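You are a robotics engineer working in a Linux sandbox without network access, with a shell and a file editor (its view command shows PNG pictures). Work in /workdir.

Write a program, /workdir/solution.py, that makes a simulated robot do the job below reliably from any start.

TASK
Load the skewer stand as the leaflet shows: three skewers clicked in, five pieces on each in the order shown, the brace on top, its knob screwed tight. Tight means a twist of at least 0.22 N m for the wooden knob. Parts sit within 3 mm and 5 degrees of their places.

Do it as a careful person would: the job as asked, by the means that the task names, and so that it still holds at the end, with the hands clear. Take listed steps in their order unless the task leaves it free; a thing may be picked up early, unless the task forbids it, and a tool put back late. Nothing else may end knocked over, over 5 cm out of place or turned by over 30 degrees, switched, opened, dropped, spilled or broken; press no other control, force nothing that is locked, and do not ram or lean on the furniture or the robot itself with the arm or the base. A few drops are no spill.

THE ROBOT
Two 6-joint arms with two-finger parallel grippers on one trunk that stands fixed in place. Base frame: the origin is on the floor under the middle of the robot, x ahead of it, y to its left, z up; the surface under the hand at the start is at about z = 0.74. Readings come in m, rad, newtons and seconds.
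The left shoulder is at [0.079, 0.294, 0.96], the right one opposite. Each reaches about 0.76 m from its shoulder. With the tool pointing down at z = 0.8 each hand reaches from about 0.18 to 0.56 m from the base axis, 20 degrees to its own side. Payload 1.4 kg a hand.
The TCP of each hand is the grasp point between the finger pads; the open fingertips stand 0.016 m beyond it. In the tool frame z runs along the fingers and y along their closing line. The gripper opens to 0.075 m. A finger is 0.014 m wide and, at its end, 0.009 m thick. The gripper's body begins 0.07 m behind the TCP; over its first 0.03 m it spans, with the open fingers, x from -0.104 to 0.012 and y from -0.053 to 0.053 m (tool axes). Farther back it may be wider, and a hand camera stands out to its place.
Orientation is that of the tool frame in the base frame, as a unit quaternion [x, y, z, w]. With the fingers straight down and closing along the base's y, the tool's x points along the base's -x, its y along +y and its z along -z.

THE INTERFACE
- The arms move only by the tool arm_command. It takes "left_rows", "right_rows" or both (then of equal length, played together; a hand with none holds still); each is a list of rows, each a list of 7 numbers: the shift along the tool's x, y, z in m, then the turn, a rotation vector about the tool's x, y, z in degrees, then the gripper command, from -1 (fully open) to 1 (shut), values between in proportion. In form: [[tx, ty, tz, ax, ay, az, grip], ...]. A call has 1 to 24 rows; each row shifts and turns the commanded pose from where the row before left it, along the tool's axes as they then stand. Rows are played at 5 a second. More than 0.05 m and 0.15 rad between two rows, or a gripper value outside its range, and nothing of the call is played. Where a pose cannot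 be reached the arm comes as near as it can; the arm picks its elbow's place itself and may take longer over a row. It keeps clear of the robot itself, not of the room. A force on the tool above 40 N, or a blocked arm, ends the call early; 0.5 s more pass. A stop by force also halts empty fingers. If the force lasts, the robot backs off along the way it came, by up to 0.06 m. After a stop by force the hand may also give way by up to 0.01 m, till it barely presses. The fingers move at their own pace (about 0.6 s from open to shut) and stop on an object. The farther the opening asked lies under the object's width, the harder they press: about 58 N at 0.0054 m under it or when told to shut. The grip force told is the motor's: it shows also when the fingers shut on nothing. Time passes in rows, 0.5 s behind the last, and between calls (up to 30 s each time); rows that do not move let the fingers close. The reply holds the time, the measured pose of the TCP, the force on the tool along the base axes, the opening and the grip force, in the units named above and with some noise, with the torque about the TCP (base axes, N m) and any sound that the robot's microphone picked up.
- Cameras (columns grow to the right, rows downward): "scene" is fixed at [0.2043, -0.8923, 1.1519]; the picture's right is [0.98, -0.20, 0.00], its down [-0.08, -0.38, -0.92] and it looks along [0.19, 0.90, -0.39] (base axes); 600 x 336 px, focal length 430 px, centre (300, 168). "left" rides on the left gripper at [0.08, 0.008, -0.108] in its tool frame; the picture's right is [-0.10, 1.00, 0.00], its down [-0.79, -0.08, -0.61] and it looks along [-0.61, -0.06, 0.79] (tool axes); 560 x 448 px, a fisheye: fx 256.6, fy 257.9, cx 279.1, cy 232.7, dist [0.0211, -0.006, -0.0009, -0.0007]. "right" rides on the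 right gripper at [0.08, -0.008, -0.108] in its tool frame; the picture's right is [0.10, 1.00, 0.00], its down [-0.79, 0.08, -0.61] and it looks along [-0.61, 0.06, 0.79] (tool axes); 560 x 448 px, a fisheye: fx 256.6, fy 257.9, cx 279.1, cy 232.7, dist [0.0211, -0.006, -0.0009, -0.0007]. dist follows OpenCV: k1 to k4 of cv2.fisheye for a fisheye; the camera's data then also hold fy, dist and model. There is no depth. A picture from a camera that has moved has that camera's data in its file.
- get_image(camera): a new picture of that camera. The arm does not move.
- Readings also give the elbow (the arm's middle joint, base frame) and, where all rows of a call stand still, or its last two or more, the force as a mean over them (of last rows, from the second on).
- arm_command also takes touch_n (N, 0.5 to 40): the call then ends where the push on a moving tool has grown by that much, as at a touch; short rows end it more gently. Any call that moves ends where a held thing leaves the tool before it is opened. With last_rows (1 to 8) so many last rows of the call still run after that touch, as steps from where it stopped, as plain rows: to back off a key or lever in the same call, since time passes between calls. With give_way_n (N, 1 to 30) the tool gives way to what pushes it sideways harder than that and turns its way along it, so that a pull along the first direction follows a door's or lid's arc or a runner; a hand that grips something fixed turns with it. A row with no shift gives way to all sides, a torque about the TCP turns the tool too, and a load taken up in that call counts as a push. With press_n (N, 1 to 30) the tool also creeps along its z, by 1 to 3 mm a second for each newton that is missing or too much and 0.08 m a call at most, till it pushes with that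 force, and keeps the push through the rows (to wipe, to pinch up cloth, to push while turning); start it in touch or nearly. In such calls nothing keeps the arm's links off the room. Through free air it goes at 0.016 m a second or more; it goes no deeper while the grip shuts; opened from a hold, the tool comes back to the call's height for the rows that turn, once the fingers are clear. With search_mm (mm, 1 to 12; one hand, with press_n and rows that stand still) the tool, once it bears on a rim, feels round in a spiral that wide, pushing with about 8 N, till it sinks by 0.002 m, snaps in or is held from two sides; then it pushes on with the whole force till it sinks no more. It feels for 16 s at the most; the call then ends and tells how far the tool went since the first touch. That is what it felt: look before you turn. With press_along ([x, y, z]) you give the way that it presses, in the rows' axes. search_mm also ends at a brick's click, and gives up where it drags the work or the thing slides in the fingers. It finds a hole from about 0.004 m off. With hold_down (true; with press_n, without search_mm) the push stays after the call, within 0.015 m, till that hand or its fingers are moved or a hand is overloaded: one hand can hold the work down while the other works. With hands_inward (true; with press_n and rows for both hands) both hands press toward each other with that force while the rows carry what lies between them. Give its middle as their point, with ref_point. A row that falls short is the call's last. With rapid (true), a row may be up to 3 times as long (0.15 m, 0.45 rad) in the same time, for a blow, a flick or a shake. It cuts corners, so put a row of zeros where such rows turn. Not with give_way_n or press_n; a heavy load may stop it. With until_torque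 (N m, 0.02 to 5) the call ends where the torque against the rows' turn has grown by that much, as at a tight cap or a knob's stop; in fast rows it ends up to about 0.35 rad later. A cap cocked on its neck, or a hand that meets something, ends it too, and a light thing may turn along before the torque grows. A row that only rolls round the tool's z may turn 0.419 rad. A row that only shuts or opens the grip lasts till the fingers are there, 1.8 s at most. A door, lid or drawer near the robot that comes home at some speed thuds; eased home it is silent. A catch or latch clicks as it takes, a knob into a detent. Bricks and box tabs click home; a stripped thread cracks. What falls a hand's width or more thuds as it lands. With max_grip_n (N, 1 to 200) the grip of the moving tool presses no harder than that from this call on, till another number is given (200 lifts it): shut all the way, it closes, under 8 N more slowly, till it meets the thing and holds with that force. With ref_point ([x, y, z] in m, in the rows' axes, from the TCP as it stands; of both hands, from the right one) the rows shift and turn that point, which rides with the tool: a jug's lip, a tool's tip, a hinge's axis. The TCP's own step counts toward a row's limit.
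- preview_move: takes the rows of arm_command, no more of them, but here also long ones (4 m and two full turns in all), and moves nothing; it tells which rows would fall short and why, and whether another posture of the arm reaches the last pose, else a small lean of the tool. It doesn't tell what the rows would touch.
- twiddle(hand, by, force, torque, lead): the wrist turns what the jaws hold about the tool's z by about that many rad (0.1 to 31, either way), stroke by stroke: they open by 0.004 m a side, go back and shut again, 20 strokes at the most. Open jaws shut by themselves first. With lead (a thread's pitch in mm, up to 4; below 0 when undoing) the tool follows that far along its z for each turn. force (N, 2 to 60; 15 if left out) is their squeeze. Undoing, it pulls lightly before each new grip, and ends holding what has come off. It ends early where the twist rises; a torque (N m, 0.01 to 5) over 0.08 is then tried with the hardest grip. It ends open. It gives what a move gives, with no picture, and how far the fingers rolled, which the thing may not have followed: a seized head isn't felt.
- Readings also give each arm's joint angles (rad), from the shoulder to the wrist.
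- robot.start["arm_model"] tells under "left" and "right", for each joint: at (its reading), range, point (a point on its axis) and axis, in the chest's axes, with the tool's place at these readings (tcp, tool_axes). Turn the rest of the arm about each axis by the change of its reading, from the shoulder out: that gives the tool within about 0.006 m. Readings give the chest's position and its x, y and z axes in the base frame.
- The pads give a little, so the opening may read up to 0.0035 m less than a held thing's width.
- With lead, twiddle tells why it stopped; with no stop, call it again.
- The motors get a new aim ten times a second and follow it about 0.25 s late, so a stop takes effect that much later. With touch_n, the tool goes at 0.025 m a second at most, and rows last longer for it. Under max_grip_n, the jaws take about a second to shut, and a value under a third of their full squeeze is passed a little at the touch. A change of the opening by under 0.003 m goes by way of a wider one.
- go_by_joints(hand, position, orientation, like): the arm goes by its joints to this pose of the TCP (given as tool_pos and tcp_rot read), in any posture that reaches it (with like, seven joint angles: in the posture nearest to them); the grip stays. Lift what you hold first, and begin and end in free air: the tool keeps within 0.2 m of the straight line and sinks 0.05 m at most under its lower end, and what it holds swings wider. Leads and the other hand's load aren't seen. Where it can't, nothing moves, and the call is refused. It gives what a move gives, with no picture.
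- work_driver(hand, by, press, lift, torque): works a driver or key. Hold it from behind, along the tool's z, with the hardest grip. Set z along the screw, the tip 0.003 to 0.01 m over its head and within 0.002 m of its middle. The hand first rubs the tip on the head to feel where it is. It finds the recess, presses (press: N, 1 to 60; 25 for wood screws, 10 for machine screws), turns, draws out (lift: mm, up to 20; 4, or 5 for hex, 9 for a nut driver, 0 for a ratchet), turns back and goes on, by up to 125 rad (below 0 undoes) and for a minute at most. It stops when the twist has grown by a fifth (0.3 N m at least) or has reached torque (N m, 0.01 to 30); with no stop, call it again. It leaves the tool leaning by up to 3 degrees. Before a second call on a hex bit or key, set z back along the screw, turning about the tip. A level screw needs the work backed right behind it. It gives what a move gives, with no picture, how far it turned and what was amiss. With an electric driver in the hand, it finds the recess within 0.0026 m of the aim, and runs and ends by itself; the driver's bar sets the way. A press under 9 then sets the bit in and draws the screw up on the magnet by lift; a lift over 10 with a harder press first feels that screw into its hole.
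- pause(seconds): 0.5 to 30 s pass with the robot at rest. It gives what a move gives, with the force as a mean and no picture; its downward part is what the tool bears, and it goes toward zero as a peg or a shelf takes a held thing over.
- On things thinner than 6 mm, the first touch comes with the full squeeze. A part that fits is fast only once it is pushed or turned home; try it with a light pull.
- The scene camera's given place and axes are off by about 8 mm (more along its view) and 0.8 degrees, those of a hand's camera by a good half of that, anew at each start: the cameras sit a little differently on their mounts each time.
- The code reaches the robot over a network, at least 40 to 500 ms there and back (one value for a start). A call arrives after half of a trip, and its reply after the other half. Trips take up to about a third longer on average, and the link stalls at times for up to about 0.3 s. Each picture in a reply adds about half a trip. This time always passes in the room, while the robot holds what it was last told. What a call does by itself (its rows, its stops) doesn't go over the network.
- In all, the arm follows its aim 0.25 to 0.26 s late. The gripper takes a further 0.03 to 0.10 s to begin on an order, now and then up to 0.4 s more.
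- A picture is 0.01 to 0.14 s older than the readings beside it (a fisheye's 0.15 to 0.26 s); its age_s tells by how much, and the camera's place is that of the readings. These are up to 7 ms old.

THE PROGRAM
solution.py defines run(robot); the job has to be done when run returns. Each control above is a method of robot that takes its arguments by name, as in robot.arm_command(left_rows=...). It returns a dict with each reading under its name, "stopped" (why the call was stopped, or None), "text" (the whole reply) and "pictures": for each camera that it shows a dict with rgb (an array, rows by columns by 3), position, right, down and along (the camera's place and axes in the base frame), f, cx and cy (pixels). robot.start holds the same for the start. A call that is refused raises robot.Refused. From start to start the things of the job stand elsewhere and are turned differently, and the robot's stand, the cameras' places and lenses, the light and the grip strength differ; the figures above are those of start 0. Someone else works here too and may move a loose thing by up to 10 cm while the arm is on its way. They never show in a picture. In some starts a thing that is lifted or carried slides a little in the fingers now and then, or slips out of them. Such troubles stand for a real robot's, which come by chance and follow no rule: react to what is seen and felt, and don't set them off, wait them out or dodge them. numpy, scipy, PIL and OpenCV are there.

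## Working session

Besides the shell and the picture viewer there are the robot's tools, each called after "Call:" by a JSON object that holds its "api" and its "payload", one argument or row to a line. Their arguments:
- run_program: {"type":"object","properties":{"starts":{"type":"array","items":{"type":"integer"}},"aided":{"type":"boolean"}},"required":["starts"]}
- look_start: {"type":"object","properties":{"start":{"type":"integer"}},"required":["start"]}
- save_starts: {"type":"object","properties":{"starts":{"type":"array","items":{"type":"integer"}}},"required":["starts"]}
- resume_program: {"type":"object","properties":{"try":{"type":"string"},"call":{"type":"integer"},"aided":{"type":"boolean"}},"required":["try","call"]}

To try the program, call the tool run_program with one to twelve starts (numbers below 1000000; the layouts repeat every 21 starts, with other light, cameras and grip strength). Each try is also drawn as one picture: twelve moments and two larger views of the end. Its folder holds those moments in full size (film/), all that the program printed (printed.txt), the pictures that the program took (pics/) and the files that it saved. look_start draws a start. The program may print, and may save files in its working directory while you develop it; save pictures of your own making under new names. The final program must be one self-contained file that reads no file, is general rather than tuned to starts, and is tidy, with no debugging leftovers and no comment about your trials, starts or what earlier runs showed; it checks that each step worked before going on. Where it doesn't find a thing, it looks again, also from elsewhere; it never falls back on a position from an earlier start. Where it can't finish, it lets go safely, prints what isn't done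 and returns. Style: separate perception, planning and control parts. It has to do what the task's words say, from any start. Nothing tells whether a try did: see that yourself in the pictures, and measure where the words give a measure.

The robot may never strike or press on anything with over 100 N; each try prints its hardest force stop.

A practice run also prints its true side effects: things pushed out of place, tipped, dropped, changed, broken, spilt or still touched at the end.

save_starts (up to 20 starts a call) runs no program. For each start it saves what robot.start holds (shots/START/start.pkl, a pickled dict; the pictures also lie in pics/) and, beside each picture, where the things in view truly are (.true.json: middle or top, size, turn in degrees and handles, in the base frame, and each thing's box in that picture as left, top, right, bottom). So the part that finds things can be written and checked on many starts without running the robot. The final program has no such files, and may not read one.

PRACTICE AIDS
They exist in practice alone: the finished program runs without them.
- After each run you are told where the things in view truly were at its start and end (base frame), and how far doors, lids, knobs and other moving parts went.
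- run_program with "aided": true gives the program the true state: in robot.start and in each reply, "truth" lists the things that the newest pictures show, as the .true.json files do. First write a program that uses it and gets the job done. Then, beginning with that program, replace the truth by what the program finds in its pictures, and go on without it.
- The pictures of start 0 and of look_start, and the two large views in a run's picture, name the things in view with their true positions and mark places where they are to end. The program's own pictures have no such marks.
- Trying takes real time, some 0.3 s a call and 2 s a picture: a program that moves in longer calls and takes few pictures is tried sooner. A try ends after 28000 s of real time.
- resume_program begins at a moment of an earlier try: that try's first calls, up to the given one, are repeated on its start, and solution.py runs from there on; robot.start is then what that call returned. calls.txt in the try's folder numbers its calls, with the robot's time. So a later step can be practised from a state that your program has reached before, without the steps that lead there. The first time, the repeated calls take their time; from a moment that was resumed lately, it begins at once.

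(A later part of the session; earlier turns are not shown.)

```bash
cd /workdir/dev; cat m1_geom.py m2_kin.py m3_view.py
```

```text
"""Loads the skewer stand: three skewers, five pieces on each, the brace and its knob.

Parts of this file: geometry, arm kinematics, perception, planning, control, and the job itself.
Lengths are in metres, angles in radians unless a name says otherwise.
"""
import collections
import itertools

import cv2
import numpy as np
from scipy.optimize import least_squares
from scipy.sparse.csgraph import dijkstra
from scipy.spatial.transform import Rotation

# ======================================================================================
# Geometry
# ======================================================================================

MM = 0.001
DEG = np.pi / 180
UP = np.array([0.0, 0.0, 1.0])


def norm(v):
    return np.linalg.norm(v, axis=-1)


def unit(v):
    return v / (norm(v)[..., None] + 1e-12)


def ramp(x, lo, hi):
    """0 at lo, 1 at hi, flat beyond."""
    return np.clip((x - lo) / (hi - lo), 0, 1)


def wrap(angle, period=2 * np.pi):
    return (angle + period / 2) % period - period / 2


def heading(angle):
    return np.stack([np.cos(angle), np.sin(angle), np.zeros_like(angle, float)], -1)


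def bearing(v):
    return np.arctan2(v[..., 1], v[..., 0])


def angle_between(a, b):
    return np.arccos(np.clip(np.sum(unit(a) * unit(b), -1), -1, 1))


def turn(vector):
    """Rotation matrices of rotation vectors."""
    vector = np.array(vector, float)
    return cv2.Rodrigues(vector)[0] if vector.ndim == 1 else Rotation.from_rotvec(vector).as_matrix()


def turn_vector(R):
    return Rotation.from_matrix(R).as_rotvec()


def turn_onto(a, b):
    """The smallest rotation that takes direction a to direction b."""
    return turn(unit(np.cross(a, b)) * angle_between(a, b))


def about(axis, angle):
    """Rotation matrices about the x, y or z axis (0, 1, 2) for an array of angles."""
    i, j = (axis + 1) % 3, (axis + 2) % 3
    R = np.zeros(np.shape(angle) + (3, 3))
    R[..., axis, axis] = 1
    R[..., i, i] = R[..., j, j] = np.cos(angle)
    R[..., j, i] = np.sin(angle)
    R[..., i, j] = -R[..., j, i]
    return R


def apply(R, v):
    return (R @ np.asarray(v, float)[..., None])[..., 0]


def nearest_rotation(M):
    U, _, V = np.linalg.svd(np.asarray(M, float))
    return U @ V


def leaning(azimuth, tilt):
    """Tool axes with a level closing line, the fingers pointing down and by tilt toward azimuth."""
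    return about(2, azimuth) @ about(1, -np.asarray(tilt)) @ np.diag([-1.0, 1.0, -1.0])


class Pose:
    """A place p and axes R; both may carry leading array dimensions."""

    def __init__(self, p, R=None):
        self.p = np.array(p, float)
        self.R = np.eye(3) if R is None else np.array(R, float)
        if self.p.shape[:-1] != self.R.shape[:-2]:
            self.p, self.R = self.p + 0 * self.R[..., 0], self.R + 0 * self.p[..., None]

    def __matmul__(self, other):
        return Pose(self.p + apply(self.R, other.p), self.R @ other.R)

    def __getitem__(self, index):
        index = np.index_exp[index]
        return Pose(self.p[index + np.index_exp[:]], self.R[index + np.index_exp[:, :]])

    def inverse(self):
        Rt = np.swapaxes(self.R, -1, -2)
        return Pose(-apply(Rt, self.p), Rt)

    def points(self, local):
        return np.asarray(local) @ np.swapaxes(self.R, -1, -2) + self.p[..., None, :]

    def point(self, local):
        return self.p + apply(self.R, local)

    def shifted(self, shift):
        return Pose(self.p + shift, self.R)

    def nudged(self, x):
        """Shifted by x[:3] and turned in place by the rotation vector x[3:6]."""
        return Pose(self.p + x[..., :3], turn(x[..., 3:6]) @ self.R)

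    def toward(self, other, fractions):
        """Poses on the straight way to other."""
        f = np.asarray(fractions)[:, None]
        return self.nudged(f * np.r_[other.p - self.p, turn_vector(other.R @ self.R.T)])

    @property
    def axis(self):
        return self.R[..., 2]


def stack(poses):
    return Pose([pose.p for pose in poses], [pose.R for pose in poses])


# ======================================================================================
# Arm kinematics
# ======================================================================================

class Kinematics:
    """Closed-form kinematics of one arm, with a model of how its true pose differs from its readings."""

    JOINT_AXES = (2, 1, 1, 1, 0, 2)
    SQUARE = np.array([0, 0, np.pi / 2, np.pi / 2, np.pi / 2, 0])
    ERROR_SPREAD = np.r_[np.array([1.5, 1.5, 1.5, 2.5, 2.5, 4.0, 0.3, 0.3, 0.8]) * DEG, [10 * MM] * 3]

    def __init__(self, model, chest):
        self.joints = [i for i, axis in enumerate(model["axis"]) if any(axis)]
        at, limits, points, axes = (np.array(model[k], float)[self.joints]
                                    for k in ("at", "range", "point", "axis"))
        self.low, self.high = limits.T
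        self.start = Pose(model["tcp"] + chest, nearest_rotation(np.transpose(model["tool_axes"])))
        carried, hinge, self.sign = Pose(np.zeros(3)), [], np.ones(6)
        for i in range(6):
            hinge.append(carried.point(points[i] + chest))
            self.sign[i] = np.sign(apply(carried.R, axes[i])[self.JOINT_AXES[i]])
            R = turn(unit(axes[i]) * (self.SQUARE[i] - at[i]))
            carried = carried @ Pose((np.eye(3) - R) @ (points[i] + chest), R)
        tool = carried @ self.start
        wrist = np.array([hinge[5][0], hinge[5][1], hinge[4][2]])
        self.base = hinge[0]
        self.links = np.diff([*hinge[:4], wrist], axis=0) * [1, 0, 1]
        self.flange = Pose(tool.p - wrist, tool.R)
        self.error = np.zeros(len(self.ERROR_SPREAD))

    def _plane(self, q):
        """Joint turns, and shoulder, elbow, forearm's end and wrist in the arm's upright plane."""
        t = (q - self.SQUARE) * self.sign
        pitch = np.concatenate([0 * t[..., :1], np.cumsum(t[..., 1:4], -1)], -1)
        return t, pitch[..., 3], np.cumsum(apply(about(1, pitch), self.links), -2)

    def forward(self, q):
        t, pitch, corners = self._plane(q)
        swing = about(2, t[..., 0])
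        R = swing @ about(1, pitch) @ about(0, t[..., 4]) @ about(2, t[..., 5])
        return Pose(self.base + apply(swing, corners[..., 3, :]), R) @ self.flange

    def forearm(self, q):
        """Points along the forearm and the wrist."""
        t, _, corners = self._plane(q)
        blend = np.array([[0, 0.5, 0.5, 0], [0, 0.25, 0.75, 0], [0, 0, 1, 0], [0, 0, 0, 1]])
        return Pose(self.base + self.error[9:], about(2, t[..., 0])).points(blend @ corners)

    def inverse(self, tool):
        """Joint angles for tool poses, and how far inside its limits each posture is (below 0: out of reach)."""
        wrist = tool @ self.flange.inverse()
        swing = bearing(wrist.p - self.base)
        M = about(2, -swing) @ wrist.R
        pitch = np.arctan2(M[..., 0, 2], M[..., 2, 2])
        side = -np.arcsin(np.clip(M[..., 1, 2], -1, 1))
        roll = np.arctan2(M[..., 1, 0], M[..., 1, 1])
        d = apply(about(2, -swing), wrist.p - self.base) - self.links[0] - apply(about(1, pitch), self.links[3])
        upper, fore, span = norm(self.links[1]), norm(self.links[2]), norm(d)
        bend = np.arccos(np.clip((span ** 2 - upper ** 2 - fore ** 2) / (2 * upper * fore), -1, 1))
        rest = np.arctan2(self.links[1:3, 0], self.links[1:3, 2])
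        shoulder = (np.arctan2(d[..., 0], d[..., 2]) - rest[0]
                    - np.arctan2(fore * np.sin(bend), upper + fore * np.cos(bend)))
        elbow = bend - rest[1] + rest[0]
        t = np.stack([swing, shoulder, elbow, pitch - shoulder - elbow, side, roll], -1)
        q = self.SQUARE + wrap(t) * self.sign
        room = np.minimum(q - self.low, self.high - q).min(-1)
        return q, np.minimum(room, 8 * (upper + fore - span))

    def play(self, q, error=None):
        """True joint angles minus readings: fixed offsets, and sag under the arm's own weight."""
        error = self.error if error is None else error
        _, pitch, corners = self._plane(q)
        out = corners[..., 0]
        hand = out[..., 3] - 0.08 * np.sin(pitch)
        centres = np.stack([(out[..., 0] + out[..., 1]) / 2, (out[..., 1] + out[..., 2]) / 2, hand], -1)
        weights = np.triu([[14.0, 10.0, 15.0]] * 3)
        torque = ((centres[..., None, :] - out[..., :3, None]) * weights).sum(-1) - [7.0, 5.5, 0.8]
        sag = np.zeros(np.shape(q))
        sag[..., 1:4] = torque * error[6:9] * self.sign[1:4]
        return error[:6] + sag

    def true_pose(self, q, error=None):
        error = self.error if error is None else error
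        return self.forward(q + self.play(q, error)).shifted(error[9:])

    def readings_for(self, tool):
        """The readings at which the tool truly has the given poses, and the room left to the limits."""
        q, room = self.inverse(tool.shifted(-self.error[9:]))
        q = q - self.play(q - self.play(q))
        return q, np.minimum(np.minimum(room + 0.05, self.inverse(self.forward(q))[1]),
                             np.where(room < 0, room, np.inf))


# ======================================================================================
# Perception: pictures, outlines and model fitting
# ======================================================================================

FINGER_OUTLINE = np.array([[-31.1, 0.7, -13.4], [-17.9, -0.3, 1.0], [-5.7, -0.7, 12.3], [-4.1, -0.7, 14.0],
                           [4.8, -0.5, 14.0], [6.3, 1.5, 15.6], [5.3, 5.4, -1.3], [5.7, 7.0, -11.6],
                           [5.2, 16.6, -33.7]]) * MM
FINGER_ROOT = np.array([[-75, 0, -52], [5, 0, -45], [5, 28, -55]]) * MM


def sample(image, uv):
    flat = np.asarray(uv, np.float32).reshape(-1, 2)
    pad = -len(flat) % 256
    grid = np.pad(flat, ((0, pad), (0, 0))).reshape(-1, 256, 2)
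    values = cv2.remap(image, grid, None, cv2.INTER_LINEAR).reshape((-1,) + image.shape[2:])
    return values[:len(flat)].reshape(np.shape(uv)[:-1] + image.shape[2:])


def camera_pose(picture):
    axes = np.transpose([picture["right"], picture["down"], picture["along"]])
    return Pose(picture["position"], nearest_rotation(axes))


class View:
    """One fisheye picture of a hand camera: its optics, its pose and its colour classes."""

    def __init__(self, picture, kin, q, mount, gap):
        self.image = np.asarray(picture["rgb"], np.float32)
        self.focal = np.array([picture["f"], picture["fy"]])
        self.centre = np.array([picture["cx"], picture["cy"]])
        self.bend = np.r_[picture["dist"][::-1], 1.0]
        self.kin, self.q, self.gap = kin, q, gap
        grey = self.image[385:445, 230:330].mean((0, 1))
        level = np.log(cv2.GaussianBlur(self.image, (0, 0), 0.7) + 3) - np.log(grey + 3)
        red, yellow = level[..., 0] - level[..., 1], level[..., 1] - level[..., 2] - 0.02
        self.hue, self.chroma, self.light = np.arctan2(yellow, red) / DEG, np.hypot(red, yellow), level.mean(2)
        self.classes = {}
        self.remount(mount)

    def remount(self, mount):
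        self.mount, self.pose = mount, self.kin.true_pose(self.q) @ mount
        self.free = self._past_the_gripper()

    def _past_the_gripper(self):
        free = np.zeros(self.light.shape, np.uint8)
        cv2.circle(free, tuple(int(c) for c in self.centre), 270, 1, -1)
        free[:3], free[338:] = 0, 0
        for side in (-1, 1):
            finger = (np.vstack([FINGER_OUTLINE, FINGER_ROOT]) + [0, self.gap / 2, 0]) * [1, side, 1]
            hull = cv2.convexHull(self.pixels(self.mount.inverse().points(finger)).round().astype(np.int32))
            cv2.fillPoly(free, [hull], 0)
            cv2.polylines(free, [hull], True, 0, 3)
        return free.astype(np.float32)

    @property
    def tool(self):
        return self.pose @ self.mount.inverse()

    def pixels(self, local):
        off_axis = norm(local[..., :2]) + 1e-12
        angle = np.arctan2(off_axis, local[..., 2])
        radius = angle * np.polyval(self.bend, angle ** 2)
        return local[..., :2] * (radius / off_axis)[..., None] * self.focal + self.centre

    def project(self, points):
        return self.pixels((np.asarray(points) - self.pose.p) @ self.pose.R)

    def rays(self, uv):
        flat = (np.asarray(uv, float) - self.centre) / self.focal
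        angle = radius = norm(flat) + 1e-12
        for _ in range(5):
            angle = radius / np.polyval(self.bend, angle ** 2)
        local = np.concatenate([flat * (np.sin(angle) / radius)[..., None], np.cos(angle)[..., None]], -1)
        return local @ self.pose.R.T

    def on_level(self, uv, height):
        """Where the rays through uv meet the level plane at height."""
        rays, eye = self.rays(uv), self.pose.p
        return eye + rays * ((height - eye[2]) / np.minimum(rays[..., 2], -0.02))[..., None]

    def sees(self, points):
        return sample(self.free, self.project(points)) > 0.99

    def at(self, name, points):
        return sample(self.colour(name), self.project(points))

    def colour(self, name):
        """How much each pixel looks like the named material, from 0 to 1."""
        if name not in self.classes:
            self.classes[name] = MATERIALS[name](self).astype(np.float32)
        return self.classes[name]

    def tinted(self, hues, chromas):
        return ramp(self.hue, *hues[:2]) * ramp(self.hue, *hues[:1:-1]) * ramp(self.chroma, *chromas)

    def blobs(self, name, least=12):
        """The pixels of each patch of a material."""
        mask = (self.colour(name) * self.free > 0.5).astype(np.uint8)
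        count, labels, stats, _ = cv2.connectedComponentsWithStats(mask, connectivity=4)
        return [np.argwhere(labels[y:y + h, x:x + w] == i)[:, ::-1] + [x, y]
                for i, (x, y, w, h, area) in enumerate(stats) if i and area >= least]


MATERIALS = {
    "onion": lambda v: v.tinted((-80, -60, -8, 4), (0.10, 0.2)),
    "pork": lambda v: v.tinted((-5, 5, 28, 38), (0.12, 0.22)) * ramp(v.chroma, 0.56, 0.44),
    "sausage": lambda v: v.tinted((-5, 5, 30, 40), (0.28, 0.42)),
    "pickle": lambda v: v.tinted((78, 86, 115, 130), (0.22, 0.42)),
    "pineapple": lambda v: v.tinted((60, 68, 84, 90), (0.3, 0.55)),
    "brass": lambda v: v.tinted((50, 62, 86, 95), (0.3, 0.7)),
    "dark": lambda v: ramp(v.chroma, 0.24, 0.12) * ramp(v.light, 0.55, 0.3),
    "steel": lambda v: ramp(v.chroma, 0.25, 0.13) * ramp(v.light, -0.1, 0.2),
    "white": lambda v: ramp(v.chroma, 0.24, 0.16) * ramp(v.light, 0.6, 0.9),
    "wood": lambda v: v.tinted((40, 47, 62, 70), (0.1, 0.2)) * ramp(v.chroma * np.sin(v.hue * DEG), 0.22, 0.3),
    "knob": lambda v: v.tinted((22, 28, 42, 47), (0.3, 0.4)),
    "shade": lambda v: -v.light,
}


def lathe(*profile, corners=36):
    """Points on a body of revolution given as (radius, height) pairs in mm."""
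    circle = heading(np.arange(corners) * 2 * np.pi / corners)
    return np.vstack([radius * circle + height * UP for radius, height in profile]) * MM


def slab(length, width, corner, *profile):
    """Points on a box with rounded corners; profile gives (inset, height) pairs, all in mm."""
    angles = (np.arange(4)[:, None] + np.linspace(0, 1, 7)).ravel() * np.pi / 2
    centres = np.repeat([[1, 1, 0], [-1, 1, 0], [-1, -1, 0], [1, -1, 0]], 7, 0) * [length / 2 - corner,
                                                                                width / 2 - corner, 0]
    return np.vstack([centres + (corner - inset) * heading(angles) + height * UP for inset, height in profile]) * MM


# A convex part of a thing. Only its outline above floor counts; with no material, any edge will do.
Part = collections.namedtuple("Part", "material body floor", defaults=[-1.0])


def silhouette(view, pose, body, spacing=3.0):
    """Evenly spaced points of a convex body on its outline, their pixels and outward normals."""
    eye = pose.inverse() @ view.pose
    sight = body - eye.p
    along = unit(sight.mean(0))
    across = unit(np.cross(along, eye.R[:, 1]))
    flat = sight @ np.stack([across, np.cross(along, across)], 1) / np.maximum(sight @ along, 1e-3)[:, None]
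    first = body[cv2.convexHull((flat * 1000).astype(np.float32), returnPoints=False)[:, 0]]
    loop = np.vstack([first, first[:1]])
    into_camera = eye.inverse()
    run = np.r_[0, np.cumsum(norm(np.diff(view.pixels(into_camera.points(loop)), axis=0)) + 1e-9)]
    at = np.linspace(0, run[-1], int(np.clip(run[-1] / spacing, 16, 140)), endpoint=False) + 1e-3
    points, ahead = (np.stack([np.interp(s, run, c) for c in loop.T], 1) for s in (at, at + 0.01))
    uv = view.pixels(into_camera.points(points))
    normal = unit((view.pixels(into_camera.points(ahead)) - uv)[:, ::-1] * [1, -1])
    return points, uv, normal * np.sign(np.sum(normal * (uv - uv.mean(0))))


def find_edges(view, material, uv, normal, reach):
    """Where the material ends along each normal, to a fraction of a pixel, and whether it does."""
    steps = np.arange(-reach - 3, reach + 3.01, 0.5)
    line = uv[:, None] + normal[:, None] * steps[:, None]
    k = np.arange(6, len(steps) - 6)
    if material:
        total = np.cumsum(np.pad(sample(view.colour(material), line), ((0, 0), (1, 0))), 1)
        drop = (total[:, k] - total[:, k - 6] - total[:, k + 7] + total[:, k + 1]) / 6
    else:
        level = np.log(sample(view.image, line) + 20)
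        drop = np.tanh(2.5 * norm(level[:, k - 2] - level[:, k + 2]))
    best = np.argmax(drop - 0.25 * (steps[k] / reach) ** 2, 1)
    found, offset = drop[np.arange(len(uv)), best] > 0.3, steps[k][best]
    for _ in range(2):
        across = offset[:, None] + np.arange(-3, 3.01, 0.5)
        rgb = sample(view.image, uv[:, None] + normal[:, None] * across[..., None])
        inner, outer = rgb[:, :3].mean(1), rgb[:, -3:].mean(1)
        contrast = np.sum((inner - outer) ** 2, 1) + 1e-6
        share = np.einsum("nsc,nc->ns", rgb[:, 2:-2] - outer[:, None], inner - outer) / contrast[:, None]
        offset = offset + np.clip(np.clip(share, 0, 1).sum(1) * 0.5 - 2.25, -1, 1) * (contrast > 100)
    return uv + normal * offset[:, None], found


def trace(view, pose, parts, reach):
    """Matches a thing's outline to the picture: its points, their edges, normals and which were found."""
    outlines = [silhouette(view, pose, part.body) for part in parts]
    matches = []
    for part, (points, uv, normal) in zip(parts, outlines):
        shown = (sample(view.free, uv + 1.5 * normal) > 0.99) & (points[:, 2] > part.floor)
        for other, (_, rim, _) in zip(parts, outlines):
            if other.material == part.material and other is not part:
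                rim = rim.astype(np.float32)
                shown &= [cv2.pointPolygonTest(rim, tuple(map(float, p)), False) < 0 for p in uv + 2 * normal]
        edge, found = find_edges(view, part.material, uv, normal, reach)
        matches.append((points[shown], edge[shown], normal[shown], found[shown]))
    return [np.concatenate(column) for column in zip(*matches)]


def descend(misses, x, reach, edges):
    """Robust Gauss-Newton steps on x, whose prior is the unit normal; the first misses are in pixels."""
    for softness in (reach, reach / 2, reach / 4):
        miss = misses(x)
        slope = np.stack([misses(x + step) - miss for step in np.eye(len(x)) * 1e-4], 1) * 1e4
        weight = np.ones(len(miss))
        weight[:edges] = 1 / (1 + (miss[:edges] / softness) ** 2) / max(0.6, reach / 3) ** 2
        information = slope.T @ (slope * weight[:, None]) + np.eye(len(x))
        x = x - np.linalg.solve(information, slope.T @ (weight * miss) + x)
    return x, information


class Fit:
    """The parameters x of place(x) that lay a thing's outline on its edges in the views.

    spread is how far x is expected to lie from zero. support counts the outline points that lie on
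    edges, agreement is their share of those in sight, and doubt the standard deviation of x.
    """

    def __init__(self, views, parts, place, spread, reaches=(5, 3, 2)):
        spread = np.asarray(spread, float)
        scaled = np.zeros(len(spread))
        for reach in reaches:
            matches = [trace(view, place(scaled * spread), parts, reach) for view in views]
            found = np.concatenate([match[3] for match in matches])

            def misses(y):
                pose = place(y * spread)
                return np.concatenate([np.sum((view.project(pose.points(points)) - edge) * normal, 1)
                                       for view, (points, edge, normal, _) in zip(views, matches)])[found]

            scaled, information = descend(misses, scaled, reach, found.sum())
        self.x, self.pose = scaled * spread, place(scaled * spread)
        self.support = float(np.sum(np.exp(-(misses(scaled) / 1.2) ** 2)))
        self.agreement = self.support / max(len(found), 12)
        self.doubt = np.sqrt(np.diag(np.linalg.inv(information))) * spread


def fit_pose(views, parts, pose, spread, reaches=(5, 3, 2)):
    """Fits a thing near pose; spread is (level shift, height, tilt, turn about the vertical)."""
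    return Fit(views, parts, pose.nudged, np.array(spread)[[0, 0, 1, 2, 2, 3]], reaches)


def fit_mount(views):
    """Where the camera truly sits on the hand, from the outline of the open fingers."""
    counts = [5, 6, 4, 1, 1, 5, 4, 7]
    rim = np.array([(a + (b - a) * (i + 0.5) / n, b - a)
                    for a, b, n in zip(FINGER_OUTLINE, FINGER_OUTLINE[1:], counts) for i in range(n)])
    view, mirror = views[0], np.array([1, -1, 1])
    points = rim[:, 0] + [0, view.gap / 2, 0]
    points = view.mount.inverse().points(np.vstack([points, points * mirror]))
    ahead = points + 0.01 * np.vstack([rim[:, 1], -rim[:, 1] * mirror]) @ view.mount.R
    normal = unit((view.pixels(ahead) - view.pixels(points))[:, ::-1] * [1, -1])
    shifts = np.mgrid[-12:13, -12:13, -21:22:3].reshape(3, -1).T * MM
    uv = view.pixels(points - shifts[:, None])
    score = sum(np.clip(sample(v.light, uv + 1.5 * normal) - sample(v.light, uv - 1.5 * normal), -0.1, 0.3).mean(1)
                for v in views)
    shift = shifts[score.argmax()]
    for reach in (3, 2):
        edges = [find_edges(v, "shade", view.pixels(points - shift), normal, reach) for v in views]
        shift = least_squares(lambda s: np.concatenate([np.sum((view.pixels(points - s) - edge) * normal, 1)[found]
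                                                        for edge, found in edges]),
                              shift, loss="cauchy", f_scale=0.5, x_scale=MM).x
    return Pose(view.mount.point(shift), view.mount.R)
```

```bash
cd /workdir/dev; cat m4_things.py
```

```text
# ======================================================================================
# Perception: the things on the table
# ======================================================================================

TABLE = 0.74
BOARD = 10 * MM

SOCKETS = 64 * MM * heading(np.array([180, 60, -60]) * DEG)
COLLAR_TOP = 30.5 * MM
SKEWER_LENGTH = 147 * MM
SHOULDER_TOP = 155.5 * MM
STUD_TOP = 182 * MM
RIM_PARTS = [Part("dark", lathe((107.8, 18.4), (99, 0), corners=120), 17.4 * MM)]
SOCKET_PARTS = [Part("brass", lathe((10.8, 5), (10.8, 26.4)) + at, 12 * MM) for at in SOCKETS]
POST_PARTS = [Part(None, lathe((4.9, 20), (4.9, 154.5)), 30 * MM), Part(None, lathe((10.1, 154.5), (10.1, 155.4))),
              Part(None, lathe((3.65, 155.4), (3.65, 181.9)))]
SHAFT = lathe((2.95, 0), (2.95, 136.6), (0.4, 146.8), corners=16)
PEG = Pose([-0.045, 0, 0.026])
BOARD_SIZES = {"white": (319.6, 209.7), "wood": (269.5, 189.7)}


def on_table(xy, yaw=0.0, height=0.0):
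    return Pose([xy[0], xy[1], TABLE + height], about(2, yaw))


def board_parts(name):
    return [Part(name, slab(*BOARD_SIZES[name], 12, (0, 0), (0, 10)), 9 * MM)]


class Kind:
    """A sort of loose thing, in its own frame with z along its axis.

    parts give its outline, pucks (x, y, z, radius, half height) enclose it, width is what the jaws span,
    symmetry the turn after which it looks the same (0 if round), tips the heights at which the fingertips
    may end, and skin the middling hue and chroma by which it is known.
    """

    def __init__(self, name, parts, pucks, width, tips, symmetry=0, skin=None):
        self.name, self.parts, self.symmetry, self.skin = name, parts, symmetry * DEG, skin
        self.pucks, self.width, self.tips = np.array(pucks, float) * MM, width * MM, np.array(tips) * MM
        self.body = np.vstack([part.body for part in parts])
        self.height = np.ptp(self.body[:, 2])

    def matches(self, view, blob):
        hue, chroma = (np.median(plane[blob[:, 1], blob[:, 0]]) for plane in (view.hue, view.chroma))
        return self.skin[0] < hue < self.skin[1] and self.skin[2] < chroma < self.skin[3]


def piece(name, width, height, corner, skin):
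    rounding = [(2, -height / 2), (0.6, 0.6 - height / 2), (0, 2 - height / 2)]
    body = slab(width, width, corner, *rounding, *[(inset, -z) for inset, z in rounding])
    tips = [z - height / 2 for z in (12, 8, 3.5) if height - z > 11]
    return Kind(name, [Part(name, body)], [(0, 0, 0, norm(body[:, :2]).max() / MM, height / 2)], width, tips,
                90 if corner < width / 2 else 0, skin)


PIECES = [piece("onion", 35, 18, 17.5, (-48, -15, 0.18, 1.0)),
          piece("pork", 30.4, 27, 7, (8, 28, 0.18, 0.38)),
          piece("pickle", 29, 19, 14.5, (85, 112, 0.4, 1.3)),
          piece("sausage", 31, 23, 15.5, (10, 30, 0.38, 0.9)),
          piece("pineapple", 30.1, 20, 5, (72, 85, 0.5, 1.3))]
SKEWER = Kind("skewer", [Part("steel", lathe((9.5, 0)))],
              [(0, 0, -2, 9.5, 2), (0, 0, -12, 5, 5)] + [(0, 0, z, 3, 10) for z in range(17, 138, 20)], 5.8, (90, 100))
BRACE = Kind("brace", [Part("steel", lathe((15, 14)))]
             + [Part("steel", (slab(50, 12.4, 0.1, (0, 5)) + [0.035, 0, 0]) @ about(2, bearing(at)).T) for at in SOCKETS]
             + [Part("steel", lathe((9.8, 5.5)) + at) for at in SOCKETS],
             [(0, 0, 7, 15, 7)] + [(*at[:2] * f / MM, 3, 9.8, 3) for at in SOCKETS for f in (0.4, 0.7, 1)],
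             30, (6.5,), 120)
KNOB = Kind("knob", [Part("knob", lathe((15, -9), (18, -6), (18, 5), (17, 7), (15, 8))),
                     Part(None, lathe((9.5, -25), (9.5, -9)))],
            [(0, 0, 0, 18, 9), (0, 0, -17, 9.5, 8)], 35, (-7,), 0, (32, 44, 0.36, 0.7))


class Thing:
    def __init__(self, kind, pose):
        self.kind, self.pose = kind, pose


def guess_stand(view):
    """A rough pose of the stand, from brass sockets on a dark tray."""
    spots = []
    for blob in view.blobs("brass"):
        spot = view.on_level(blob.mean(0), TABLE + 0.018)
        around = spot + 0.03 * heading(np.arange(12) * np.pi / 6)
        if 0.2 < spot[0] < 0.7 and abs(spot[1]) < 0.45 and view.at("dark", around).mean() > 0.6:
            spots.append(spot)
    disc = lathe((35, 18), (90, 18), corners=18)
    best, least = None, 0.75
    for a, b in itertools.permutations(spots, 2):
        if abs(norm(b - a) - norm(SOCKETS[1] - SOCKETS[0])) < 0.025:
            yaw = bearing(b - a) - bearing(SOCKETS[1] - SOCKETS[0])
            middle = (a + b) / 2 - about(2, yaw) @ (SOCKETS[0] + SOCKETS[1]) / 2
            pose = on_table(middle, wrap(yaw, 120 * DEG))
            points = pose.points(disc)
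            score = view.at("dark", points)[view.sees(points)].sum() / max(view.sees(points).sum(), 20)
            if score > least:
                best, least = pose, score
    return best


def fit_from_afar(view, parts, pose, doubt, reaches):
    """A fixed thing in a picture whose own pose is uncertain by doubt (shift, turn)."""
    relative = view.pose.inverse() @ pose
    return Fit([view], parts, lambda x: view.pose.nudged(-x) @ relative, np.repeat(doubt, 3), reaches)


def plan_view(views, material, height, step):
    """A map of the table: grid points at a height, and how much they look like the material."""
    flat = np.mgrid[0.14:0.86:step, -0.70:0.52:step].transpose(1, 2, 0)
    grid = np.dstack([flat, np.full(flat.shape[:2], TABLE + height)])
    total, weights = 0.0, 1e-9
    for view in views:
        uv, sight = view.project(grid), grid - view.pose.p
        weight = (sample(view.free, uv) > 0.99) * (sight[..., 2] / norm(sight) ** 2) ** 4
        total, weights = total + sample(view.colour(material), uv) * weight, weights + weight
    return grid, (total / weights).astype(np.float32)


def best_match(grid, plan, pattern, radius, yaws):
    """Where a pattern (a function of x and y: 1 on the material, -1 off it) suits a map best, and how well."""
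    step = grid[1, 0, 0] - grid[0, 0, 0]
    count = int(radius / step)
    offsets = np.mgrid[-count:count + 1, -count:count + 1].transpose(1, 2, 0) * step
    best = (-np.inf, None)
    for yaw in yaws:
        wanted = pattern(*np.moveaxis(offsets @ about(2, yaw)[:2, :2], 2, 0))
        kernel = (wanted > 0) / np.sum(wanted > 0) - (wanted < 0) / np.sum(wanted < 0)
        score = cv2.filter2D(plan, -1, kernel.astype(np.float32), borderType=cv2.BORDER_CONSTANT)
        at = np.unravel_index(score.argmax(), score.shape)
        if score[at] > best[0]:
            best = (score[at], Pose(grid[at], about(2, yaw)))
    return best


def find_board(views, name):
    half = np.array(BOARD_SIZES[name]) * MM / 2

    def pattern(x, y):
        outside = np.maximum(abs(x) - half[0], abs(y) - half[1])
        return -np.sign(outside) * (abs(outside) < 0.03)

    score, pose = best_match(*plan_view(views, name, BOARD, 0.004), pattern, norm(half + 0.03),
                             np.arange(-90, 90, 3) * DEG)
    fit = fit_pose(views, board_parts(name), pose.shifted(-BOARD * UP), (0.01, 1e-5, 1e-5, 3 * DEG), (8, 4))
    return fit.pose if score > 0.4 else None


def find_leaflet(views, stand):
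    """The middle of the leaflet's foot, the edge of the paper beyond the stand."""
    grid, plan = plan_view(views, "white", 0.0, 0.004)
    ahead = grid - stand.p
    plan *= (abs(ahead[..., 0] - 0.24) < 0.14) & (abs(ahead[..., 1]) < 0.4)
    return best_match(grid, plan, lambda x, y: np.sign(x) * (abs(x) < 0.016) * (abs(y) < 0.21), 0.22,
                      np.arange(-30, 31, 2) * DEG)[1]


def find_brace(views):
    def pattern(x, y):
        along, across = (np.stack([x, y], -1) @ axes[:, :2].T / 0.064 for axes in (SOCKETS, np.cross(UP, SOCKETS)))
        outside = np.hypot(along - np.clip(along, 0, 0.066), across).min(-1) - 0.006
        return (outside < 0) * 1.0 - ((outside > 0.006) & (outside < 0.02))

    guesses = [best_match(*plan_view(views, "steel", height, 0.003), pattern, 0.095, np.arange(0, 120, 5) * DEG)[1]
               for height in (0.011, 0.031)]
    fit = max((fit_pose(views, BRACE.parts, guess.shifted(-0.005 * UP), (0.005, 0.006, 6 * DEG, 5 * DEG), (7, 4, 3, 2))
               for guess in guesses), key=lambda fit: fit.support)
    return Thing(BRACE, fit.pose) if fit.agreement > 0.45 else None


def find_skewers(views, board):
    """The skewers that stand in the holder on the wooden board."""
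    fits = [fit_pose(views, SKEWER.parts, board @ Pose([0.1025, y, 0.0345]), (0.003, 1e-5, 1e-5, 1e-5), (4, 2))
            for y in (0.055, 0.0, -0.055)]
    return [Thing(SKEWER, fit.pose) for fit in fits if fit.agreement > 0.35]


def spot(view, kinds):
    """(kind, middle) for each patch that has the colour and about the size of a thing on the table."""
    spots = []
    for kind in kinds:
        for blob in view.blobs(kind.name, 30):
            at = view.on_level(blob.mean(0), TABLE + (0.022 if kind is KNOB else BOARD / 2 + kind.height / 2))
            if kind.matches(view, blob) and 0.16 < at[0] < 0.86 and abs(at[1]) < 0.7:
                rim = silhouette(view, Pose(at), kind.parts[0].body)[1]
                size = len(blob) / cv2.contourArea(rim.astype(np.float32))
                if (0.25 if kind is KNOB else 0.5) < size < 1.5 and sample(view.free, rim).mean() > 0.85:
                    spots.append((kind, at))
    return spots


def gather(views, kinds, stand):
    """(kind, middle, views that show it) for each thing spotted, the best attested first."""
    groups = []
    for view in views:
        for kind, at in spot(view, kinds):
            if norm(stand.points(SOCKETS)[:, :2] - at[:2]).min() < 0.022:
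                continue
            sight = at - view.pose.p
            entry = (at, (sight[2] / norm(sight) ** 2) ** 4, view)
            group = next((g for k, g in groups if k is kind and norm(g[0][0] - at) < 0.024), None)
            if group is None:
                groups.append((kind, [entry]))
            else:
                group.append(entry)
                group.sort(key=lambda e: -e[1])
    groups.sort(key=lambda item: -sum(e[1] ** 0.25 for e in item[1]))
    return [(kind, np.average([e[0] for e in group], 0, [e[1] for e in group]), [e[2] for e in group])
            for kind, group in groups]


def hole_evidence(views, kind, pose):
    """How clearly a dark hole shows where a piece at pose would have one, from 0 to 1."""
    evidence, weights = 0.0, 0.1
    for view in views:
        facing = unit(view.pose.p - pose.p) @ pose.axis
        z = np.sign(facing) * kind.height / 2 / MM
        hole, flesh = (view.at("shade", pose.points(lathe((r, z), corners=10))).mean() for r in (1.5, 8))
        weight = max(abs(facing) - 0.25, 0)
        evidence, weights = evidence + weight * np.clip((hole - flesh) / 0.4, 0, 1), weights + weight
    return evidence / weights


def fit_resting(views, kind, at, R, level, tilt_spread, reaches=(5, 3, 2)):
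    """Fits a thing whose lowest point rests at level, starting from the attitude R."""
    def place(x):
        turned = turn(x[3:]) @ R
        return Pose([at[0] + x[0], at[1] + x[1], level + x[2] - (kind.body @ turned[2]).min()], turned)

    spread = [0.008, 0.008, 1.2 * MM, tilt_spread, tilt_spread, 25 * DEG]
    return Fit(views, kind.parts, place, spread, reaches)


def resting_pose(views, kind, at, levels):
    """How a piece or the knob lies near at: flat, leaning or on its side. Returns its score and the fit."""
    def tried(attitudes, levels, tilt_spread, penalty):
        fits = [fit_resting(views, kind, start(level), R, level, tilt_spread) for R in attitudes for level in levels]
        return [(fit.agreement - penalty + (0.3 * hole_evidence(views, kind, fit.pose) if kind in PIECES else 0.2), fit)
                for fit in fits]

    def start(level):
        return at if len(views) > 1 else views[0].on_level(views[0].project(at), level + kind.height / 2)

    yaws = [about(2, yaw * DEG) for yaw in ((0, 30, 60) if kind.symmetry else (0,))]
    flat = yaws + [about(0, np.pi)] * (kind is KNOB)
    best = max(tried(flat, levels, 0.3 * DEG, 0.0), key=lambda item: item[0])
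    if best[0] < 1.08:
        ways = [about(2, azimuth * DEG) for azimuth in range(0, 360, 45)]
        leaning_ = [way @ about(1, 25 * DEG) @ way.T @ best[1].pose.R for way in ways[::2]]
        lying = [way @ about(1, 70 * DEG) for way in ways] if kind is KNOB else [way @ about(1, np.pi / 2) for way in ways[:4]]
        best = max([best] + tried(leaning_, levels[:1], 15 * DEG, 0.07) + tried(lying, levels, 3 * DEG, 0.07),
                   key=lambda item: item[0])
    return best


class Landmark:
    """A fixed outline for the bundle adjustment; spread is (level shift, height, tilt, turn)."""

    def __init__(self, parts, pose, spread=(0.03, 1e-5, 1e-5, 10 * DEG)):
        self.parts, self.pose, self.spread = parts, pose, np.array(spread)[[0, 0, 1, 2, 2, 3]]


def adjust(views, landmarks, reach, matches=None):
    """Bundle adjustment: the arms' joint errors, the views' poses and the landmarks' poses together."""
    if matches is None:
        matches = [(i, j, trace(view, mark.pose, mark.parts, reach))
                   for i, view in enumerate(views) for j, mark in enumerate(landmarks)]
    rows = [(np.full(found.sum(), i), np.full(found.sum(), j), points[found],
             unit(np.cross(*(views[i].rays(edge[found] + k * normal[found, ::-1] * [1, -1]) for k in (0, 1))))
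             @ views[i].pose.R * views[i].focal[0])
            for i, j, (points, edge, normal, found) in matches if found.sum() > max(8, 0.5 * len(found))]
    seen_in, part_of, points, planes = (np.concatenate(column) for column in zip(*rows))
    arms = list(dict.fromkeys(view.kin for view in views))
    q, mounts = np.array([view.q for view in views]), stack([view.mount for view in views])
    places, freedom = stack([mark.pose for mark in landmarks]), np.array([mark.spread for mark in landmarks])
    slack = np.repeat([0.8 * MM, 0.15 * DEG], 3)
    sizes = np.cumsum([len(arms) * len(Kinematics.ERROR_SPREAD), 6 * len(views)])

    def unpack(x):
        errors, strays, moves = np.split(x, sizes)
        errors = errors.reshape(len(arms), -1) * Kinematics.ERROR_SPREAD
        tools = Pose(np.zeros((len(q), 3)), np.zeros((len(q), 3, 3)))
        for kin, error in zip(arms, errors):
            own = np.array([view.kin is kin for view in views])
            tool = kin.true_pose(q[own], error)
            tools.p[own], tools.R[own] = tool.p, tool.R
        return errors, (tools @ mounts).nudged(strays.reshape(-1, 6) * slack), places.nudged(moves.reshape(-1, 6) * freedom)

    def misses(x):
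        _, cameras, poses = unpack(x)
        relative = (cameras[:, None].inverse() @ poses[None])[seen_in, part_of]
        return np.sum(unit(relative.point(points)) * planes, 1)

    start = np.r_[np.concatenate([kin.error / Kinematics.ERROR_SPREAD for kin in arms]),
                  np.zeros(6 * len(views) + 6 * len(landmarks))]
    errors, cameras, poses = unpack(descend(misses, start, reach, len(points))[0])
    for kin, error in zip(arms, errors):
        kin.error = error
    for i, view in enumerate(views):
        view.pose = cameras[i]
    for j, mark in enumerate(landmarks):
        mark.pose = poses[j]


def calibrate(views):
    """Finds the arms' joint errors from the survey; returns the poses of the stand and the boards."""
    parts, guesses, matches = RIM_PARTS + SOCKET_PARTS, [], []
    for i, view in enumerate(views):
        guess = guess_stand(view)
        fit = guess and fit_from_afar(view, parts, guess, (0.02, 4 * DEG), (12, 8, 4, 2))
        if fit and fit.agreement > 0.55:
            guesses.append(guess)
            matches.append((i, 0, trace(view, fit.pose, parts, 2)))
    if len({views[i].kin for i, *_ in matches}) < 2:
        return None
    stand = Landmark(parts, on_table(np.median([guess.p for guess in guesses], 0), bearing(guesses[0].R[:, 0])))
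    for reach in (60, 4):
        adjust(views, [stand], reach, matches)
    boards = {name: find_board(views, name) for name in BOARD_SIZES}
    boards = {name: Landmark(board_parts(name), pose) for name, pose in boards.items() if pose}
    landmarks = [stand, *boards.values()]
    adjust(views, landmarks, 6)
    for kind, at, shown in gather(views, PIECES, stand.pose)[:15]:
        fit = max((fit_pose(shown, kind.parts, Pose(at, about(2, yaw * DEG)), (0.006, 0.005, 1e-4, 25 * DEG), (5, 3))
                   for yaw in ((0, 30, 60) if kind.symmetry else (0,))), key=lambda fit: fit.support)
        if len(shown) > 2 and fit.agreement > 0.6:
            landmarks.append(Landmark(kind.parts, fit.pose, (0.02, 3 * MM, 1e-4, 5 * DEG)))
    for reach in (3, 2):
        adjust(views, landmarks, reach)
    return stand.pose, {name: board.pose for name, board in boards.items()}


class Scene:
    """What is known of the table: the fixed things, the loose ones, and what the stand carries so far."""

    def __init__(self, views, stand, boards):
        self.stand, self.boards = stand, boards
        self.leaflet = find_leaflet(views, stand)
        self.loose = []
        self.fitted = []

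    def on_socket(self, socket):
        """The skewer and the pieces on a socket, from the bottom up."""
        return [thing for thing in self.fitted if norm(thing.pose.p[:2] - SOCKETS[socket, :2]) < 0.01]

    def stack_top(self, socket):
        return COLLAR_TOP + sum(thing.kind.height for thing in self.on_socket(socket))

    def stand_parts(self):
        """The outline of the stand as it now is."""
        parts = RIM_PARTS + POST_PARTS
        for socket, at in enumerate(SOCKETS):
            shaft = Part(None, SHAFT + at + COLLAR_TOP * UP, self.stack_top(socket) + 4 * MM)
            parts = parts + [shaft if self.on_socket(socket) else SOCKET_PARTS[socket]]
        return parts

    def brace_on_peg(self):
        return any(norm(thing.pose.p - (self.boards["wood"] @ PEG).p) < 0.015 for thing in self.of_kind(BRACE))

    def of_kind(self, kind):
        return [thing for thing in self.loose if thing.kind is kind]

    def over_edge(self, name, at):
        """How far points lie outside a board, seen from above."""
        local = self.boards[name].inverse().points(at)[..., :2]
        return (abs(local) - np.array(BOARD_SIZES[name]) * MM / 2).max(-1)

    def levels(self, at):
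        """The heights of the surfaces on which a thing near at may rest, the lowest first."""
        if norm((at - self.stand.p)[:2]) < 0.1:
            return [TABLE + 0.005]
        outside = min((self.over_edge(name, at[None])[0] for name in self.boards), default=1.0)
        return [TABLE] * int(outside > -0.012) + [TABLE + BOARD] * int(outside < 0.008)

    def look_for(self, views, kinds):
        """Adds the pieces or the knob that the views show where none is known; returns them."""
        added = []
        for kind, at, shown in gather(views, kinds, self.stand):
            if all(norm((thing.pose.p - at)[:2]) > (0.032 if kind is KNOB else 0.018)
                   for thing in self.loose if thing.kind.skin):
                score, fit = resting_pose(shown[:5], kind, at, self.levels(at))
                if score > 0.7:
                    added.append(Thing(kind, fit.pose))
                    self.loose.append(added[-1])
                    added[-1].score = score
        return added
```

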